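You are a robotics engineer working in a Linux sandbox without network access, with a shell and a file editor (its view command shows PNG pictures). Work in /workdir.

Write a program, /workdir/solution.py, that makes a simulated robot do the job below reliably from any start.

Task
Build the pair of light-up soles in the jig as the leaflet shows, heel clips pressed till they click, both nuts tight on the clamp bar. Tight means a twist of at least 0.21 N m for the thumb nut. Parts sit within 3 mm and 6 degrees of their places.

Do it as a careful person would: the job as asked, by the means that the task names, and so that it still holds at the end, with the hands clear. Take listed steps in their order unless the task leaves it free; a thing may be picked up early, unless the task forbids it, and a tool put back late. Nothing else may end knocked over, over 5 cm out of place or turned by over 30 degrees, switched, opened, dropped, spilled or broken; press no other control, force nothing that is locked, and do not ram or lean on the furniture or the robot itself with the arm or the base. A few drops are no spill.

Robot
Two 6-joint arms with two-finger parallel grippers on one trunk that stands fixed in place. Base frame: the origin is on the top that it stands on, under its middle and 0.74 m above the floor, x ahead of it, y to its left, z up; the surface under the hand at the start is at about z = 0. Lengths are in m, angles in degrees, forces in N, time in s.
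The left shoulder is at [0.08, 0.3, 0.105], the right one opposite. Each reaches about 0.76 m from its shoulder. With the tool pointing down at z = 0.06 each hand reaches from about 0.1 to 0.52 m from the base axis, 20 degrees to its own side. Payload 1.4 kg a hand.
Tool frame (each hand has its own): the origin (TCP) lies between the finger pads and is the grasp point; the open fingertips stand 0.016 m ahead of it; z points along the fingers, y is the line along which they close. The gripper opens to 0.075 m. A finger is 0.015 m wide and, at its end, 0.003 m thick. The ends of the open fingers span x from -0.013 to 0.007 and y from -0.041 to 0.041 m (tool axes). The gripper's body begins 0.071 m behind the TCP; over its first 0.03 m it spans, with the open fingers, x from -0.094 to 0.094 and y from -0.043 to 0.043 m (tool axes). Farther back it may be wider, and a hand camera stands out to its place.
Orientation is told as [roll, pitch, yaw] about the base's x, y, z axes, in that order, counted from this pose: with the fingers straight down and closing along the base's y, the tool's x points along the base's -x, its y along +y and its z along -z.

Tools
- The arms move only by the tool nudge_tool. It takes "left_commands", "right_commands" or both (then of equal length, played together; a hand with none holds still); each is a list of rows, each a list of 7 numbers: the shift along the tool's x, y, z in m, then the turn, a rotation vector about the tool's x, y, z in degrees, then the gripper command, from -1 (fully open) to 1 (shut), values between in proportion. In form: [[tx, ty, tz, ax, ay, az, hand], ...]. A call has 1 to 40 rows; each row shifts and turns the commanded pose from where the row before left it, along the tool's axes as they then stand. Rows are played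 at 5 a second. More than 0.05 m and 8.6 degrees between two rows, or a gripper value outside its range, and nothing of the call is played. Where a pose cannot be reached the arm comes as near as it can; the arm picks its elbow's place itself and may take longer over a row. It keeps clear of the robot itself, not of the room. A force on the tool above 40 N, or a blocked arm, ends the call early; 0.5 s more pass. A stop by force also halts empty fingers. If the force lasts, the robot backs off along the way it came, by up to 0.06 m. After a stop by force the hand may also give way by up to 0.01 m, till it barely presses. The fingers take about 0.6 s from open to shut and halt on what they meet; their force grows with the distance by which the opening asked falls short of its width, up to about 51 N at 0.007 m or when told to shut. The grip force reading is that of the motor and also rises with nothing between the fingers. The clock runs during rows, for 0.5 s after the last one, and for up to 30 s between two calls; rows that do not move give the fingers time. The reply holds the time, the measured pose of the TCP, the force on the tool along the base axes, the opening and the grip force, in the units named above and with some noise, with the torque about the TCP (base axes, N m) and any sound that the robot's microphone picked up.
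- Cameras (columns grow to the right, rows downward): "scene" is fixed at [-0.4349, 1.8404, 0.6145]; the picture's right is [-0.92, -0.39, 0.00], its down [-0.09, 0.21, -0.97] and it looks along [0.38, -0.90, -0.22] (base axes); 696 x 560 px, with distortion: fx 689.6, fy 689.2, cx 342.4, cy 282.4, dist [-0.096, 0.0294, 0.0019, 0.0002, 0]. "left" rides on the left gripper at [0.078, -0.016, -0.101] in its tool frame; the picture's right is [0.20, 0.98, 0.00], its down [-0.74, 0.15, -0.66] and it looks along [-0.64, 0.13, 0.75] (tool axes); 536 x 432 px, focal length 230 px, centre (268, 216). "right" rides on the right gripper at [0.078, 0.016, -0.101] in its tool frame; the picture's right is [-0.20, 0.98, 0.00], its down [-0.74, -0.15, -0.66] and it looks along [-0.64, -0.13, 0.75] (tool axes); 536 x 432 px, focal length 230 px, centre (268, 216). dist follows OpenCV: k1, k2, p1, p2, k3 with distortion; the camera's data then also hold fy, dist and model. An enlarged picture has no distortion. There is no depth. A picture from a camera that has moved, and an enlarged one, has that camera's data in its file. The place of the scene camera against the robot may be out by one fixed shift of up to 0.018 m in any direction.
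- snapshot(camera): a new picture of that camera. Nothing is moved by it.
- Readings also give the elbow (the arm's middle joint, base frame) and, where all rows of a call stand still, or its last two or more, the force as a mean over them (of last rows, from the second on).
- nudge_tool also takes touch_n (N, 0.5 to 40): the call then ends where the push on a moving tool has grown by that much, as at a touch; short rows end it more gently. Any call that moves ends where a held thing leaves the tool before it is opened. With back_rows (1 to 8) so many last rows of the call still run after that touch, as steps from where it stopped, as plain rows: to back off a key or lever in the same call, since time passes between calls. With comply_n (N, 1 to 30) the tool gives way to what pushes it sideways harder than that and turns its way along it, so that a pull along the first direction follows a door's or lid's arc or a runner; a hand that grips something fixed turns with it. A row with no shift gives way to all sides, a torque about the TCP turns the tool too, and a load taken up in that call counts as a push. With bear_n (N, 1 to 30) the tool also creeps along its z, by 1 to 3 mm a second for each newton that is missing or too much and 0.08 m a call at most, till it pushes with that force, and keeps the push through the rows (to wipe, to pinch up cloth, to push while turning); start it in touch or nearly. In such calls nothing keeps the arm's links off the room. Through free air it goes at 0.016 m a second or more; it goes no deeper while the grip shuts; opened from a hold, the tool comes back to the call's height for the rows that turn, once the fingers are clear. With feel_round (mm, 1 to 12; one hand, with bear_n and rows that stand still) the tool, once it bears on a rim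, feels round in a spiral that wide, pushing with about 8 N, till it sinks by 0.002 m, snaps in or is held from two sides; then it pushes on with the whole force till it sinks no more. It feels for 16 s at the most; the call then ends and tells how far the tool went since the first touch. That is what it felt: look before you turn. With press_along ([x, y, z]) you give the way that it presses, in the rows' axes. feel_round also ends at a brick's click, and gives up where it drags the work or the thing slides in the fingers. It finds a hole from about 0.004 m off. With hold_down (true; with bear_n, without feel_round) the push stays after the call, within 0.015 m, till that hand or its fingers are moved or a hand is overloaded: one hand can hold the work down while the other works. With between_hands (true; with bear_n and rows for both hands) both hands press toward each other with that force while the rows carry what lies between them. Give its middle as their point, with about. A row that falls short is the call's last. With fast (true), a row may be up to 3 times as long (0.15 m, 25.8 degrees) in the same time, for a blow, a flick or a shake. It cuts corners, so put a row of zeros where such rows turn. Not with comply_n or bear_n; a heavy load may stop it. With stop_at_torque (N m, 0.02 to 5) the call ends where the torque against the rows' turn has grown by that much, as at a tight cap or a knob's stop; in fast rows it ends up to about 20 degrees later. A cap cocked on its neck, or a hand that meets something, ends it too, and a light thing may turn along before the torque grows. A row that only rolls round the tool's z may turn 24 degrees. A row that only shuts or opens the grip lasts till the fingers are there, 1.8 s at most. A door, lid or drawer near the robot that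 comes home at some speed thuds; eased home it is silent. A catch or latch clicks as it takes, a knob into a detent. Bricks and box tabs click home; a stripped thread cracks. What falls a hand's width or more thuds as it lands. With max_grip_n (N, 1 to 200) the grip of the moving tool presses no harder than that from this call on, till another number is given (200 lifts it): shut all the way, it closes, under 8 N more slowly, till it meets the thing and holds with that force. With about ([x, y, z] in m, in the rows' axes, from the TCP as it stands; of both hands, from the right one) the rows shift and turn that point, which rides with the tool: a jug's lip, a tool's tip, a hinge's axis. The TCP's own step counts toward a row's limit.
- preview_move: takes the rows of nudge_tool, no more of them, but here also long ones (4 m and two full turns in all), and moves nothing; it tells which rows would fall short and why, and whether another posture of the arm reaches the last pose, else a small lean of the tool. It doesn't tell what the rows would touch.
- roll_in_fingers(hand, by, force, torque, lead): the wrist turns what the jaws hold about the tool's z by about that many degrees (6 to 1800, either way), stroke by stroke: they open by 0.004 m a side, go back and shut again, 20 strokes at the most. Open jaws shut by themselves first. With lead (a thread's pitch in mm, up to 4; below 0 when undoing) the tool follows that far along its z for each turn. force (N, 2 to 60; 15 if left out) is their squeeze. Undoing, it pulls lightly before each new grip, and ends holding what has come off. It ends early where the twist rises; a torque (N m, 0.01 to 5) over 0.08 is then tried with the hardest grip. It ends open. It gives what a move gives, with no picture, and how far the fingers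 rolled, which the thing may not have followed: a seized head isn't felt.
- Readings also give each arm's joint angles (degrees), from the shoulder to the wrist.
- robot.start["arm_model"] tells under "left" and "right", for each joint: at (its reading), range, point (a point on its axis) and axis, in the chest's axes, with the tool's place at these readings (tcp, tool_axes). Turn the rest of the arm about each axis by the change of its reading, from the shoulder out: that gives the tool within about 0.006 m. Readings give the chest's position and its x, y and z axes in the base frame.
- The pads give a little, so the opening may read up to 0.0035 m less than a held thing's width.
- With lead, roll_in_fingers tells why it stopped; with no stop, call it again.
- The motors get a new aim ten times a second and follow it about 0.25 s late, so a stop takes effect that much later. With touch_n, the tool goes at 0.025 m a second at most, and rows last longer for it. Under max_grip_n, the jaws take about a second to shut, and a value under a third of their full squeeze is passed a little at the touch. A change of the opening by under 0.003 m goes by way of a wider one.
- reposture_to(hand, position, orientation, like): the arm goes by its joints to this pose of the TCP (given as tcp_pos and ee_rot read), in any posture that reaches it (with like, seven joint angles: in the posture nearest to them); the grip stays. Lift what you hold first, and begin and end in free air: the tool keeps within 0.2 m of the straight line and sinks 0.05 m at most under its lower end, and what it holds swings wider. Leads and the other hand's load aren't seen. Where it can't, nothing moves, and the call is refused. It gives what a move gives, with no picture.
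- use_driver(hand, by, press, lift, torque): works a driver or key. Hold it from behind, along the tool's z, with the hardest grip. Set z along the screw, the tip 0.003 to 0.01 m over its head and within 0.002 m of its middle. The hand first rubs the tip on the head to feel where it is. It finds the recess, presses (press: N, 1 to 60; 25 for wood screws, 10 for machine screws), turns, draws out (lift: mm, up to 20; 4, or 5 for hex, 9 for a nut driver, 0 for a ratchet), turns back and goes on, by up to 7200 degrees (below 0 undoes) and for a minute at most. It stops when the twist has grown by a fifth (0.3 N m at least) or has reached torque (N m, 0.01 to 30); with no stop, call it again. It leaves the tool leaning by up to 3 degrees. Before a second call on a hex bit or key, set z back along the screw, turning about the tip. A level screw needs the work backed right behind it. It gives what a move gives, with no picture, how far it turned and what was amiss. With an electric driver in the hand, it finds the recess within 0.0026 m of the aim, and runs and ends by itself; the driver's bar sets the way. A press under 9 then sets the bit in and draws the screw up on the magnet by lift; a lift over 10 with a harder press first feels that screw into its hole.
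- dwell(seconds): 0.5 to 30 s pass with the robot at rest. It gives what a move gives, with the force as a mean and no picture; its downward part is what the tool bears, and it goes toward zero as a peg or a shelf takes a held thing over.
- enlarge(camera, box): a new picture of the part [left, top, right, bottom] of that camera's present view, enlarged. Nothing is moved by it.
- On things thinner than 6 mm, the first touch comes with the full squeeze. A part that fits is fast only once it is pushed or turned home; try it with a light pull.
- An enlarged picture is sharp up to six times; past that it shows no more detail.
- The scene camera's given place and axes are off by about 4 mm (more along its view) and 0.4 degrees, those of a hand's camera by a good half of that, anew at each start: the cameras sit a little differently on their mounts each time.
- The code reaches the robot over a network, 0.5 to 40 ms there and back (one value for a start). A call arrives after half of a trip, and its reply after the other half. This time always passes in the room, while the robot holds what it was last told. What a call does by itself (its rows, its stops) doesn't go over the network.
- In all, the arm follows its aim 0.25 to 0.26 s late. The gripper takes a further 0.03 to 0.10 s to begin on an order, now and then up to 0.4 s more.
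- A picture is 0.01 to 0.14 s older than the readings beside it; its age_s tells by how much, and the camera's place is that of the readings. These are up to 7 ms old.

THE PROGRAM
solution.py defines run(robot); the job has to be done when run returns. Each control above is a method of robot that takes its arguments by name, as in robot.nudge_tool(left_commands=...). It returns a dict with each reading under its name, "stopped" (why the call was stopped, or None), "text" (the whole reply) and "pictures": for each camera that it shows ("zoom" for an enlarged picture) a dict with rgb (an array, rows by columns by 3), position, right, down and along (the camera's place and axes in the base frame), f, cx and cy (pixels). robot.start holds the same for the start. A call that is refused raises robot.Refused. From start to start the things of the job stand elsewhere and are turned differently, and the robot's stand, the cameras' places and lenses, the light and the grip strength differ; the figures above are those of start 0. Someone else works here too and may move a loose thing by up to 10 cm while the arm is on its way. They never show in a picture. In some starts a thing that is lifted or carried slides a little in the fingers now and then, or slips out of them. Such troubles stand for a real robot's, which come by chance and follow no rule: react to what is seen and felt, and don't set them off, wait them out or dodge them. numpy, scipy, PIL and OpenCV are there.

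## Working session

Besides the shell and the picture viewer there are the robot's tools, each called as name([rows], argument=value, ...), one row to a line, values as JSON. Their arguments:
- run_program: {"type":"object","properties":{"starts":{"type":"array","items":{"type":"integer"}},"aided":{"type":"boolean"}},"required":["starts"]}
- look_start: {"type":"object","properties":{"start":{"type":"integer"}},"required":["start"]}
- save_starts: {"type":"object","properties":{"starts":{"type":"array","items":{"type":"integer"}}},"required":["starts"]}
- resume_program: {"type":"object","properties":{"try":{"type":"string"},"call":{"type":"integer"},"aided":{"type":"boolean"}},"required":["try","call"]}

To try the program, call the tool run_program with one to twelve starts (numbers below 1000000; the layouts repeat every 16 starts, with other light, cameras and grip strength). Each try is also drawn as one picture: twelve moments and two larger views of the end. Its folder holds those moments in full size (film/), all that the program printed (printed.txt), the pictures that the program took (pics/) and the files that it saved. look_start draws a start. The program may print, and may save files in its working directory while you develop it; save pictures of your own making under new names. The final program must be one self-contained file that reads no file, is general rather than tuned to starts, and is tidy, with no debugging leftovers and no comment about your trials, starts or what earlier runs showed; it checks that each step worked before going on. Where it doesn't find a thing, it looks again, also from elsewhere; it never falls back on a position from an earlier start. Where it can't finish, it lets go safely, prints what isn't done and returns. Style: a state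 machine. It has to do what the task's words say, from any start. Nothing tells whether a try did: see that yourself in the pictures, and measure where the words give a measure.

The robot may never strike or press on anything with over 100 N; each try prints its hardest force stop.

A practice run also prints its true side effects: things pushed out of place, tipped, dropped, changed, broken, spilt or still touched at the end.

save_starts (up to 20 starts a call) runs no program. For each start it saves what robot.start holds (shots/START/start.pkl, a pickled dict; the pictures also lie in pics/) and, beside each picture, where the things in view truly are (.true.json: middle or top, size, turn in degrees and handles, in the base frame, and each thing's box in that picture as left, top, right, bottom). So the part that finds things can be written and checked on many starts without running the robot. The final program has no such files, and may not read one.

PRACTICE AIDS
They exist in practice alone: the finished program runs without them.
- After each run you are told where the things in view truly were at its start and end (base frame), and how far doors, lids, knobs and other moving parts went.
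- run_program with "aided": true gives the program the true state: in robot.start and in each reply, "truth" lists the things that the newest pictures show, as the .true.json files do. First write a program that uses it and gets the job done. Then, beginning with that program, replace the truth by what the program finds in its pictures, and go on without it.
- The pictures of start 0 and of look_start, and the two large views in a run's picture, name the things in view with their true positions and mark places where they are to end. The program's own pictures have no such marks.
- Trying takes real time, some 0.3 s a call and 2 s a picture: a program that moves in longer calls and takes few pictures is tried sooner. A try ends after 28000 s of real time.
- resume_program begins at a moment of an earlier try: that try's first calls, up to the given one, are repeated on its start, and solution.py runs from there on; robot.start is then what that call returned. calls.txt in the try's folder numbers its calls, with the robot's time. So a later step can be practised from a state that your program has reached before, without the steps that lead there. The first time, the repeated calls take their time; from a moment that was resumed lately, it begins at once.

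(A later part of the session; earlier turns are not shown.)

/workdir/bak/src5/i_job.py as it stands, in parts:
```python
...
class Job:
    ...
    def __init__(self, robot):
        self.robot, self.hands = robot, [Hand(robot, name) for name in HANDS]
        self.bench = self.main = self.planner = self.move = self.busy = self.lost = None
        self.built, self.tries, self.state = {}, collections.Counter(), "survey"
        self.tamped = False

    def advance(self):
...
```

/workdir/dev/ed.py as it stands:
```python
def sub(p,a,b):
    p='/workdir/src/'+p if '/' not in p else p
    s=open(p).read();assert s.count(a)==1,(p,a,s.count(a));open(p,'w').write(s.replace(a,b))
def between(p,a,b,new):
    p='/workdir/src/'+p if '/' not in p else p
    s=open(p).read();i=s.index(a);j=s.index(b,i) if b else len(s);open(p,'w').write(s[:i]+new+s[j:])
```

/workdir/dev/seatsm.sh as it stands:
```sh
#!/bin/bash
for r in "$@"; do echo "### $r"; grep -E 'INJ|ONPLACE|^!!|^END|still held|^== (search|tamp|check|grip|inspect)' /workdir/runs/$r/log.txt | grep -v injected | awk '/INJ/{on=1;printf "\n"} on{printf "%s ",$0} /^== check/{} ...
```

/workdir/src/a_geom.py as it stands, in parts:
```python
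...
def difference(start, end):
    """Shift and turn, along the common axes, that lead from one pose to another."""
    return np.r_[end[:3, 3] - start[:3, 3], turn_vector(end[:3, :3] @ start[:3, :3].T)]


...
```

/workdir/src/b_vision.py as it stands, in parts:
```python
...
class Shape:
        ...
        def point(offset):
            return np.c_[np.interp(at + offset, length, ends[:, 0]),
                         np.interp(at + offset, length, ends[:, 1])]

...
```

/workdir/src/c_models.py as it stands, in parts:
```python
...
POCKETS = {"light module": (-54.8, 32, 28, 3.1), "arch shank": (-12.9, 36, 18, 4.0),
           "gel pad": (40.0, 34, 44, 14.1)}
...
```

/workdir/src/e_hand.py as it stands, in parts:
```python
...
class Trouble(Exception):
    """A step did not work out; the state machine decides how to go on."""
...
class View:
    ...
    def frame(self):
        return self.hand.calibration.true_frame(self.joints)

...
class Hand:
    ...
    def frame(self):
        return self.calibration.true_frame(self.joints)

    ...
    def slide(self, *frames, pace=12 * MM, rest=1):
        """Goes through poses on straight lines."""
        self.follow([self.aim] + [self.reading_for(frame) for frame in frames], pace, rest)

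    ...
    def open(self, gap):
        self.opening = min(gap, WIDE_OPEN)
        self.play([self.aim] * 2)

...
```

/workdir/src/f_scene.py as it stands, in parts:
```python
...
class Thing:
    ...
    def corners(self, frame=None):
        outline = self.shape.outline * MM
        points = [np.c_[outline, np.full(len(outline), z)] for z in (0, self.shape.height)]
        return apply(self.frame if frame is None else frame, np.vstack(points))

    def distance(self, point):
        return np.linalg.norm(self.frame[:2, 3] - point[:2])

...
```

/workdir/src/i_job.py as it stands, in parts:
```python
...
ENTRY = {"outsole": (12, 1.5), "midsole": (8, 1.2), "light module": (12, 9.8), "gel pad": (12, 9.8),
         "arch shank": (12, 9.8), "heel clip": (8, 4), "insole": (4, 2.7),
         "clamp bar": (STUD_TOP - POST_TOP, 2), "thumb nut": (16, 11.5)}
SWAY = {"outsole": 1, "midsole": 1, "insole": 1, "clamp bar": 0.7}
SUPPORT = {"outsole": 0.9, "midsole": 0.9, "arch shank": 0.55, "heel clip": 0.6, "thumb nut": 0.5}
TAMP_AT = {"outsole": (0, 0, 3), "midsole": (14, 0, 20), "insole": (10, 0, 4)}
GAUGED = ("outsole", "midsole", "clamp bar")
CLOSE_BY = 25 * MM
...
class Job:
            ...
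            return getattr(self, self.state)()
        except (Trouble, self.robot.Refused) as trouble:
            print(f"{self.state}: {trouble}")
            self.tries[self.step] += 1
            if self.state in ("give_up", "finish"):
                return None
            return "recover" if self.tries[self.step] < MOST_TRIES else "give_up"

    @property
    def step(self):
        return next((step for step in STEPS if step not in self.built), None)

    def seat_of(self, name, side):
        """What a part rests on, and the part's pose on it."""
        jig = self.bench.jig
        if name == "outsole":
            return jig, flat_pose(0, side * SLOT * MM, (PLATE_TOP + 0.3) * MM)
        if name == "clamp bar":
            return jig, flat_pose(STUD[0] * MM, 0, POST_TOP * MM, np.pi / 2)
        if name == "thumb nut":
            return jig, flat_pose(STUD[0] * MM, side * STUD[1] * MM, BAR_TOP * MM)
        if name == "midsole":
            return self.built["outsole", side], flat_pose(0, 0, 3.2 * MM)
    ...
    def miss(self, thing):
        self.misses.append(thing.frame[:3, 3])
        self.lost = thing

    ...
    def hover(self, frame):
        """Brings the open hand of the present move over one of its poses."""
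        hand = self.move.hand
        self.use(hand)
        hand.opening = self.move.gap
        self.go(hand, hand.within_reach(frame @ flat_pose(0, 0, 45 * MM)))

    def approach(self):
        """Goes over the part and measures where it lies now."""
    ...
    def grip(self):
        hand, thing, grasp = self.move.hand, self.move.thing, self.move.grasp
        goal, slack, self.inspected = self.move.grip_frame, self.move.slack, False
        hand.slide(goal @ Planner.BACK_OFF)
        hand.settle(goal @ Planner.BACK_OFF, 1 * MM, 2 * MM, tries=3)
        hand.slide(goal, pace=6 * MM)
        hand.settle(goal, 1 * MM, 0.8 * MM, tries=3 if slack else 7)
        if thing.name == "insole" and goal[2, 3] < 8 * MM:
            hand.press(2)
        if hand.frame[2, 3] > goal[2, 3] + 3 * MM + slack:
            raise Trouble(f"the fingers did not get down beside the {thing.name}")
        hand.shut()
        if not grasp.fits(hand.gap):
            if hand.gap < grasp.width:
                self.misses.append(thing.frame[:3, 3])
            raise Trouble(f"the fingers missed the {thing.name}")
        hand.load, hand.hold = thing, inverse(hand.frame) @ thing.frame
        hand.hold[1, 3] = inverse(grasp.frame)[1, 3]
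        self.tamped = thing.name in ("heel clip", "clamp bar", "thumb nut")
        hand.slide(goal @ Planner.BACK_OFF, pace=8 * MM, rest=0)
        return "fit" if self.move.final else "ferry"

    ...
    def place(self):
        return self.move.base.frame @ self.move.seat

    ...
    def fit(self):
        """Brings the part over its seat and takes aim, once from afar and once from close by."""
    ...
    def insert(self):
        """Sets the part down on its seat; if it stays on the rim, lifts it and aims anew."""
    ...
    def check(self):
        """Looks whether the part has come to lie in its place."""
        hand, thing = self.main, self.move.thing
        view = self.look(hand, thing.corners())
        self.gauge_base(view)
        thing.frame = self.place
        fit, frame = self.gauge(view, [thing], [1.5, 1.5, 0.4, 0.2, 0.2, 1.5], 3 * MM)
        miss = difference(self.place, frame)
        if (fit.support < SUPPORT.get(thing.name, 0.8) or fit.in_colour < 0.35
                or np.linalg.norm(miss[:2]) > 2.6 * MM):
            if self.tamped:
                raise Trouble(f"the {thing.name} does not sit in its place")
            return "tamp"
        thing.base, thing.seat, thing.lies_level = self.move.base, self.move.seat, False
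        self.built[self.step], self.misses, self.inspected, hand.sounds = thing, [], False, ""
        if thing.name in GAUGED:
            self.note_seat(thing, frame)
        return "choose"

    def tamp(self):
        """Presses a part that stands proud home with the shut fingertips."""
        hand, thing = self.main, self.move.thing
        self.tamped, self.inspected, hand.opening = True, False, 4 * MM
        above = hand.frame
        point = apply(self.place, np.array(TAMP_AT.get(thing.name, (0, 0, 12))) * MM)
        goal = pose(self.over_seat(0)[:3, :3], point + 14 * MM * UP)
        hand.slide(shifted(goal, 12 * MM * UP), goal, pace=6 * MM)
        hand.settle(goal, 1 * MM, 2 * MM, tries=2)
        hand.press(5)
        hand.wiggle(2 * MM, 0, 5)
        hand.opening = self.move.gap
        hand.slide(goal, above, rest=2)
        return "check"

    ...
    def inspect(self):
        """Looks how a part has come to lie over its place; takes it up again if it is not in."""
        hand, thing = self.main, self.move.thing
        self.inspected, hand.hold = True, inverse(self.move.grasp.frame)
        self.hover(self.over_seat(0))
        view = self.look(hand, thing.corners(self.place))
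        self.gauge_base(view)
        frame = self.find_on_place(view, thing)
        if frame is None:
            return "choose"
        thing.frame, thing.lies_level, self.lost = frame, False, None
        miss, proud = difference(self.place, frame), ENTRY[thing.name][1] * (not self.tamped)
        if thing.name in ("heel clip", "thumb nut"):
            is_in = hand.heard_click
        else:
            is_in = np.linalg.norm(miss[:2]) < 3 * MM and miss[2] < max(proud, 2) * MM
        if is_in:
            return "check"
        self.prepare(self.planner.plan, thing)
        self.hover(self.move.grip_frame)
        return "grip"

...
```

```bash
cd /workdir; python3 - <<'E'
import sys;sys.path.insert(0,'dev')
from ed import *
f='src/i_job.py'
sub(f,'''SUPPORT = {"outsole": 0.9, "midsole": 0.9, "arch shank": 0.55, "heel clip": 0.6, "thumb nut": 0.5}
TAMP_AT = {"outsole": (0, 0, 3), "midsole": (14, 0, 20), "insole": (10, 0, 4)}
''','''SUPPORT = {"outsole": 0.9, "midsole": 0.9, "arch shank": 0.75, "heel clip": 0.6, "thumb nut": 0.5}
TAMP_AT = {"outsole": (0, 0, 3), "midsole": (14, 0, 20), "insole": (10, 0, 4),
           **dict.fromkeys(POCKETS, (0, 0, 11.4))}
''')
sub(f,'''        self.tamped = thing.name in ("heel clip", "clamp bar", "thumb nut")
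''','''        self.tamped = False
''')
sub(f,'''        if (fit.support < SUPPORT.get(thing.name, 0.8) or fit.in_colour < 0.35
                or np.linalg.norm(miss[:2]) > 2.6 * MM):
            if self.tamped:
                raise Trouble(f"the {thing.name} does not sit in its place")
            return "tamp"
''','''        needed = 0.4 if self.tamped and thing.name in POCKETS else SUPPORT.get(thing.name, 0.8)
        if fit.support < needed or fit.in_colour < 0.35 or np.linalg.norm(miss[:2]) > 2.6 * MM:
            if self.may_tamp:
                return "tamp"
            raise Trouble(f"the {thing.name} does not sit in its place")
''')
sub(f,'''    def tamp(self):
        """Presses a part that stands proud home with the shut fingertips."""
''','''    @property
    def may_tamp(self):
        return self.move.thing.name in TAMP_AT and not self.tamped

    def tamp(self):
        """Presses a part home with the shut fingertips and feels whether it lies deep enough."""
''')
sub(f,'''np.array(TAMP_AT.get(thing.name, (0, 0, 12))) * MM)''','''np.array(TAMP_AT[thing.name]) * MM)''')
sub(f,'''        hand.opening = self.move.gap
        hand.slide(goal, above, rest=2)
        return "check"
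''','''        proud = hand.frame[2, 3] - point[2]
        hand.slide(goal, above)
        hand.open(self.move.gap)
        if abs(proud) > 2.5 * MM:
            raise Trouble(f"the {thing.name} is not felt to lie in its place")
        return "check"
''')
sub(f,'''        miss, proud = difference(self.place, frame), ENTRY[thing.name][1] * (not self.tamped)
        if thing.name in ("heel clip", "thumb nut"):
            is_in = hand.heard_click
        else:
            is_in = np.linalg.norm(miss[:2]) < 3 * MM and miss[2] < max(proud, 2) * MM
        if is_in:
            return "check"
''','''        is_over = thing.distance(self.place[:3, 3]) < 3 * MM
        is_down = (thing.corners() - thing.corners(self.place))[:, 2].max() < 3 * MM
        if hand.heard_click if thing.name in ("heel clip", "thumb nut") else is_over and is_down:
            return "check"
        if is_over and self.may_tamp:
            return "tamp"
''')
E
python3 dev/lint.py; grep -n 'clamp bar' runs/040_start120/log.txt | grep -A3 'z2 ' | head; sed -n 10,34p src/c_models.py
```

```text
unused def run
702:   [748] gauge clamp bar z2 sup 0.98 seen 98 step [-0.29  0.51  0.12  1.91  0.71  0.02]
703:   [748] gauge clamp bar z2 sup 0.60 seen 49 step [ 0.71  0.31 -0.34 -0.14 -0.03  0.01]
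704:   [748] gauge clamp bar z2 sup 0.45 seen 35 step [ 0.28  0.97  0.09 -1.14 -2.47  0.91]
705:   [748] gauge clamp bar z2 sup 0.71 seen 65 step [ 0.11 -2.76 -3.14 -7.79  0.86  0.39]
706:   [748] gauge clamp bar z2 sup 0.72 seen 72 step [ 0.4   3.48 -4.71 14.17 -4.39  0.56]
707:   [748] gauge clamp bar z2 sup 0.67 seen 67 step [-0.47  3.47 -4.67 14.09  6.14 -0.73]
709:== check ('clamp bar', 0) [748] t=1117 
712:   [750] gauge clamp bar z4 sup 0.99 seen 99 step [-0.27  0.48  0.09  1.53  0.73  0.01]
713:   [750] gauge clamp bar z0.4 sup 1.00 seen 100 step [-0.2   0.19 -0.01 -0.    0.18  0.07]
    (65.6, -31.6), (73.8, -26.4), (80.1, -18.9), (83.4, -9.6), (83.9, 0.0), (82.1, 9.2),
    (78.2, 17.6), (72.1, 24.6), (64.5, 29.7), (56.0, 33.0), (46.9, 35.3), (37.5, 36.4),
    (28.0, 36.3), (18.5, 35.3), (9.2, 33.7), (0.0, 32.3), (-9.1, 31.1), (-18.2, 30.1),
    (-27.6, 29.5), (-37.1, 29.3), (-46.5, 29.5), (-55.9, 29.4), (-65.1, 28.0), (-73.4, 24.2),
    (-79.7, 18.0), (-83.0, 9.4)], 176)
LETTERS = {
    1: [[(50, 37), (-50, 37), (-50, -37), (-34, -37), (-34, 16), (50, 16)]],
    -1: [[(50, 46), (-50, 46), (-50, 25), (-12, 25), (-12, 1), (-50, -23), (-50, -46), (-8, -19),
          (-3, -30), (7, -39), (21, -42), (37, -36), (46, -23), (50, -5)],
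         [(34, 25), (34, -5), (29, -17), (20, -21), (9, -17), (4, -5), (4, 25)]]}
SLOT = 54.5
PLATE_TOP, POST_TOP, BAR_TOP, STUD_TOP = 12.0, 40.5, 52.3, 66.3
STUD = np.array([35.0, 122.0])
MIDSOLE_TOP = 20.0
POCKETS = {"light module": (-54.8, 32, 28, 3.1), "arch shank": (-12.9, 36, 18, 4.0),
           "gel pad": (40.0, 34, 44, 14.1)}


def add_letter(shape, side, centre, size, z, kind):
    for loop in LETTERS[side]:
        shape.edge(np.array(loop) * size / 100 + centre, z, kind)


@functools.lru_cache
def jig_shape(bare_slots=(1, -1)):
```

```bash
cd /workdir; python3 - <<'E'
import sys;sys.path.insert(0,'dev')
from ed import *
f='src/i_job.py'
sub(f,'''        is_down = (thing.corners() - thing.corners(self.place))[:, 2].max() < 3 * MM
        if hand.heard_click if thing.name in ("heel clip", "thumb nut") else is_over and is_down:
            return "check"
''','''        is_in = is_over and (thing.corners() - thing.corners(self.place))[:, 2].max() < 3 * MM
        if thing.name in ("heel clip", "thumb nut"):
            is_in = hand.heard_click
        if is_in:
            return "check"
''')
E
sed -i 's/\^== (search|tamp|check|grip|inspect)/^== (search|tamp|check|grip|inspect|find_nut)/' dev/seatsm.sh
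```

```text
(no output)
```

run_program(starts=[119,120,121,122])

```text
start 119: the program ran to its end; ended at 1473 s after 1051 calls; force stops 1, the hardest at 42 N; side effects: none; picture: runs/041_start119/film.png
truly, at the start (base frame, m): lilac outsole middle [0.254, -0.354, 0.006], turned -86.0 degrees; white midsole middle [0.245, 0.164, 0.012], turned -89.0 degrees; light module middle [0.421, 0.001, 0.006], turned 5.0 degrees; arch shank middle [0.471, 0.07, 0.006], turned -98.0 degrees; gel pad middle [0.441, 0.228, 0.006], turned -169.0 degrees; pink insole middle [0.255, 0.256, 0.02], turned -90.0 degrees; lilac outsole middle [0.255, 0.054, 0.006], turned -93.0 degrees; white midsole middle [0.277, -0.46, 0.012], turned -89.0 degrees; light module middle [0.368, -0.587, 0.006], turned 51.0 degrees; arch shank middle [0.403, -0.354, 0.006], turned -105.0 degrees; gel pad middle [0.404, -0.484, 0.006], turned -91.0 degrees; pink insole middle [0.196, -0.588, 0.02], turned -61.0 degrees; clamp bar middle [0.428, -0.18, 0.006], turned -88.0 degrees; heel clip middle [0.454, 0.381, 0.01], turned -109.0 degrees; thumb nut middle [0.579, 0.109, 0.008], turned -65.0 degrees; heel clip middle [0.477, -0.555, 0.01], turned 83.0 degrees
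truly, at the end (base frame, m): lilac outsole middle [0.28, -0.095, 0.018], turned -90.0 degrees; white midsole middle [0.279, -0.095, 0.027], turned -90.0 degrees; pink insole middle [0.279, -0.095, 0.038], turned -91.0 degrees; lilac outsole middle [0.281, -0.204, 0.018], turned -91.0 degrees; white midsole middle [0.28, -0.204, 0.027], turned -91.0 degrees; pink insole middle [0.281, -0.203, 0.038], turned -91.0 degrees; clamp bar middle [0.428, -0.18, 0.006], turned -88.0 degrees; heel clip middle [0.214, -0.203, 0.038], turned -91.0 degrees; thumb nut middle [0.579, 0.109, 0.008], turned -65.0 degrees; heel clip middle [0.213, -0.096, 0.038], turned -90.0 degrees; thumb nut middle [0.456, -0.43, 0.008], turned 90.0 degrees; insole rest middle [0.196, -0.588, 0.009], turned -61.0 degrees; insole rest middle [0.255, 0.255, 0.009], turned -90.0 degrees
fit: the insole has slipped from the right hand
fit: the insole has slipped from the right hand
grip: the fingers missed the insole
grip: the fingers missed the insole
grip: the fingers missed the insole
search: the insole is nowhere to be seen
Not done: right insole, clamp bar, left thumb nut, right thumb nut

start 120: the program ran to its end; ended at 1711 s after 1120 calls; force stops 0; side effects: none; picture: runs/041_start120/film.png
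truly, at the start (base frame, m): lilac outsole middle [0.243, -0.351, 0.006], turned 97.0 degrees; white midsole middle [0.203, 0.151, 0.012], turned -89.0 degrees; light module middle [0.478, 0.132, 0.006], turned 179.0 degrees; arch shank middle [0.404, 0.088, 0.006], turned -68.0 degrees; gel pad middle [0.447, -0.044, 0.006], turned -126.0 degrees; pink insole middle [0.299, 0.293, 0.02], turned -119.0 degrees; lilac outsole middle [0.246, 0.052, 0.006], turned -91.0 degrees; white midsole middle [0.232, -0.463, 0.012], turned -89.0 degrees; light module middle [0.506, -0.462, 0.006], turned 23.0 degrees; arch shank middle [0.389, -0.42, 0.006], turned -88.0 degrees; gel pad middle [0.374, -0.615, 0.006], turned 80.0 degrees; pink insole middle [0.169, -0.572, 0.02], turned -84.0 degrees; clamp bar middle [0.456, -0.228, 0.006], turned -95.0 degrees; heel clip middle [0.41, 0.173, 0.01], turned -105.0 degrees; thumb nut middle [0.558, 0.215, 0.008], turned 93.0 degrees; heel clip middle [0.382, -0.501, 0.01], turned -13.0 degrees
truly, at the end (base frame, m): lilac outsole middle [0.28, -0.095, 0.018], turned -89.0 degrees; white midsole middle [0.281, -0.095, 0.027], turned -89.0 degrees; pink insole middle [0.281, -0.096, 0.038], turned -89.0 degrees; lilac outsole middle [0.28, -0.204, 0.018], turned -90.0 degrees; white midsole middle [0.28, -0.204, 0.027], turned -91.0 degrees; pink insole middle [0.28, -0.204, 0.038], turned -90.0 degrees; clamp bar middle [0.315, -0.149, 0.046], turned -90.0 degrees; heel clip middle [0.214, -0.097, 0.038], turned -90.0 degrees; thumb nut middle [0.315, -0.272, 0.06], turned -149.0 degrees; heel clip middle [0.214, -0.202, 0.038], turned -93.0 degrees; thumb nut middle [0.315, -0.028, 0.06], turned 28.0 degrees; insole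 rest middle [0.169, -0.572, 0.009], turned -84.0 degrees; insole rest middle [0.298, 0.292, 0.009], turned -119.0 degrees
tamp: the midsole is not felt to lie in its place
tamp: the midsole is not felt to lie in its place
Both soles are built and clamped.

start 121: the program ran to its end; ended at 4039 s after 3311 calls; force stops 0; side effects: none; picture: runs/041_start121/film.png
truly, at the start (base frame, m): lilac outsole middle [0.203, -0.335, 0.006], turned 89.0 degrees; white midsole middle [0.251, 0.162, 0.012], turned -89.0 degrees; light module middle [0.486, 0.112, 0.006], turned -129.0 degrees; arch shank middle [0.409, 0.114, 0.006], turned -72.0 degrees; gel pad middle [0.218, 0.35, 0.006], turned -72.0 degrees; pink insole middle [0.267, 0.256, 0.02], turned -91.0 degrees; lilac outsole middle [0.226, 0.059, 0.006], turned -89.0 degrees; white midsole middle [0.227, -0.467, 0.012], turned -96.0 degrees; light module middle [0.376, -0.358, 0.006], turned 0.0 degrees; arch shank middle [0.392, -0.437, 0.006], turned -76.0 degrees; gel pad middle [0.319, -0.597, 0.006], turned -17.0 degrees; pink insole middle [0.184, -0.569, 0.02], turned -91.0 degrees; clamp bar middle [0.427, -0.16, 0.006], turned 87.0 degrees; heel clip middle [0.525, 0.192, 0.01], turned 77.0 degrees; thumb nut middle [0.617, 0.058, 0.008], turned -162.0 degrees; heel clip middle [0.491, -0.469, 0.01], turned 30.0 degrees
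truly, at the end (base frame, m): lilac outsole middle [0.28, -0.094, 0.018], turned -91.0 degrees; white midsole middle [0.28, -0.094, 0.027], turned -91.0 degrees; pink insole middle [0.281, -0.094, 0.038], turned -90.0 degrees; lilac outsole middle [0.28, -0.203, 0.018], turned -91.0 degrees; white midsole middle [0.28, -0.203, 0.027], turned -91.0 degrees; arch shank middle [0.267, -0.199, 0.032], turned -5.0 degrees; gel pad middle [0.32, -0.202, 0.029], turned 89.0 degrees; pink insole middle [0.285, 0.074, 0.002], turned -74.0 degrees; clamp bar middle [0.427, -0.16, 0.006], turned 87.0 degrees; heel clip middle [0.214, -0.094, 0.038], turned -91.0 degrees; thumb nut middle [0.617, 0.058, 0.008], turned -162.0 degrees; heel clip middle [0.214, -0.201, 0.038], turned -91.0 degrees; thumb nut middle [0.506, -0.551, 0.008], turned 140.0 degrees; insole rest middle [0.184, -0.568, 0.009], turned -91.0 degrees; insole rest middle [0.267, 0.255, 0.009], turned -91.0 degrees
tamp: the midsole is not felt to lie in its place
tamp: the arch shank is not felt to lie in its place
grip: the fingers missed the arch shank
grip: the fingers missed the arch shank
grip: the left arm did not get to its goal
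recover: the left arm did not get to its goal
grip: the left arm did not get to its goal
approach: the right arm did not get to its goal
snap: the heel clip does not click; it may be upside down
tamp: the insole is not felt to lie in its place
insert: the insole does not go in
insert: the insole does not go in
insert: the insole does not go in
insert: the insole does not go in
insert: the insole does not go in
insert: the insole does not go in
insert: the insole does not go in
insert: the insole does not go in
insert: the insole does not go in
insert: the insole does not go in
insert: the insole does not go in
insert: the insole does not go in
insert: the insole does not go in
Not done: right insole, clamp bar, left thumb nut, right thumb nut

start 122: the program ran to its end; ended at 1089 s after 683 calls; force stops 0; side effects: none; picture: runs/041_start122/film.png
truly, at the start (base frame, m): lilac outsole middle [0.292, -0.352, 0.006], turned -90.0 degrees; white midsole middle [0.258, 0.166, 0.012], turned -94.0 degrees; light module middle [0.56, 0.125, 0.006], turned 136.0 degrees; arch shank middle [0.48, 0.091, 0.006], turned -128.0 degrees; gel pad middle [0.433, 0.345, 0.006], turned 105.0 degrees; pink insole middle [0.269, 0.302, 0.02], turned -126.0 degrees; lilac outsole middle [0.305, 0.054, 0.006], turned -93.0 degrees; white midsole middle [0.32, -0.465, 0.012], turned -90.0 degrees; light module middle [0.541, -0.555, 0.006], turned 51.0 degrees; arch shank middle [0.53, -0.406, 0.006], turned -104.0 degrees; gel pad middle [0.474, -0.575, 0.006], turned -32.0 degrees; pink insole middle [0.228, -0.593, 0.02], turned -58.0 degrees; clamp bar middle [0.49, -0.087, 0.006], turned 82.0 degrees; heel clip middle [0.419, 0.265, 0.01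], turned -70.0 degrees; thumb nut middle [0.52, 0.203, 0.008], turned -178.0 degrees; heel clip middle [0.399, -0.697, 0.01], turned -35.0 degrees
truly, at the end (base frame, m): lilac outsole middle [0.33, -0.096, 0.017], turned -90.0 degrees; white midsole middle [0.236, -0.064, 0.031], turned -115.0 degrees; light module middle [0.187, -0.041, 0.02], turned 65.0 degrees; arch shank middle [0.48, 0.091, 0.006], turned -128.0 degrees; gel pad middle [0.327, 0.049, 0.006], turned -45.0 degrees; pink insole middle [0.269, 0.302, 0.02], turned -126.0 degrees; lilac outsole middle [0.33, -0.205, 0.018], turned -90.0 degrees; white midsole middle [0.33, -0.205, 0.027], turned -90.0 degrees; light module middle [0.275, -0.204, 0.029], turned 90.0 degrees; arch shank middle [0.53, -0.406, 0.006], turned -104.0 degrees; gel pad middle [0.474, -0.575, 0.006], turned -32.0 degrees; pink insole middle [0.228, -0.593, 0.02], turned -58.0 degrees; clamp bar middle [0.49, -0.087, 0.006], turned 82.0 degrees; heel clip middle [0.419, 0.265, 0.01], turned -70.0 degrees; thumb nut middle [0.52, 0.203, 0.008], turned -178.0 degrees; heel clip middle [0.399, -0.697, 0.01], turned -35.0 degrees
tamp: the gel pad is not felt to lie in its place
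fit: the jig does not look as it should
fit: the jig does not look as it should
fit: the jig does not look as it should
fit: the jig does not look as it should
fit: the jig does not look as it should
fit: the jig does not look as it should
fit: the jig does not look as it should
fit: the jig does not look as it should
fit: the jig does not look as it should
fit: the jig does not look as it should
fit: the jig does not look as it should
fit: the jig does not look as it should
Not done: left gel pad, right gel pad, left arch shank, right arch shank, left heel clip, right heel clip, left insole, right insole, clamp bar, left thumb nut, right thumb nut
```

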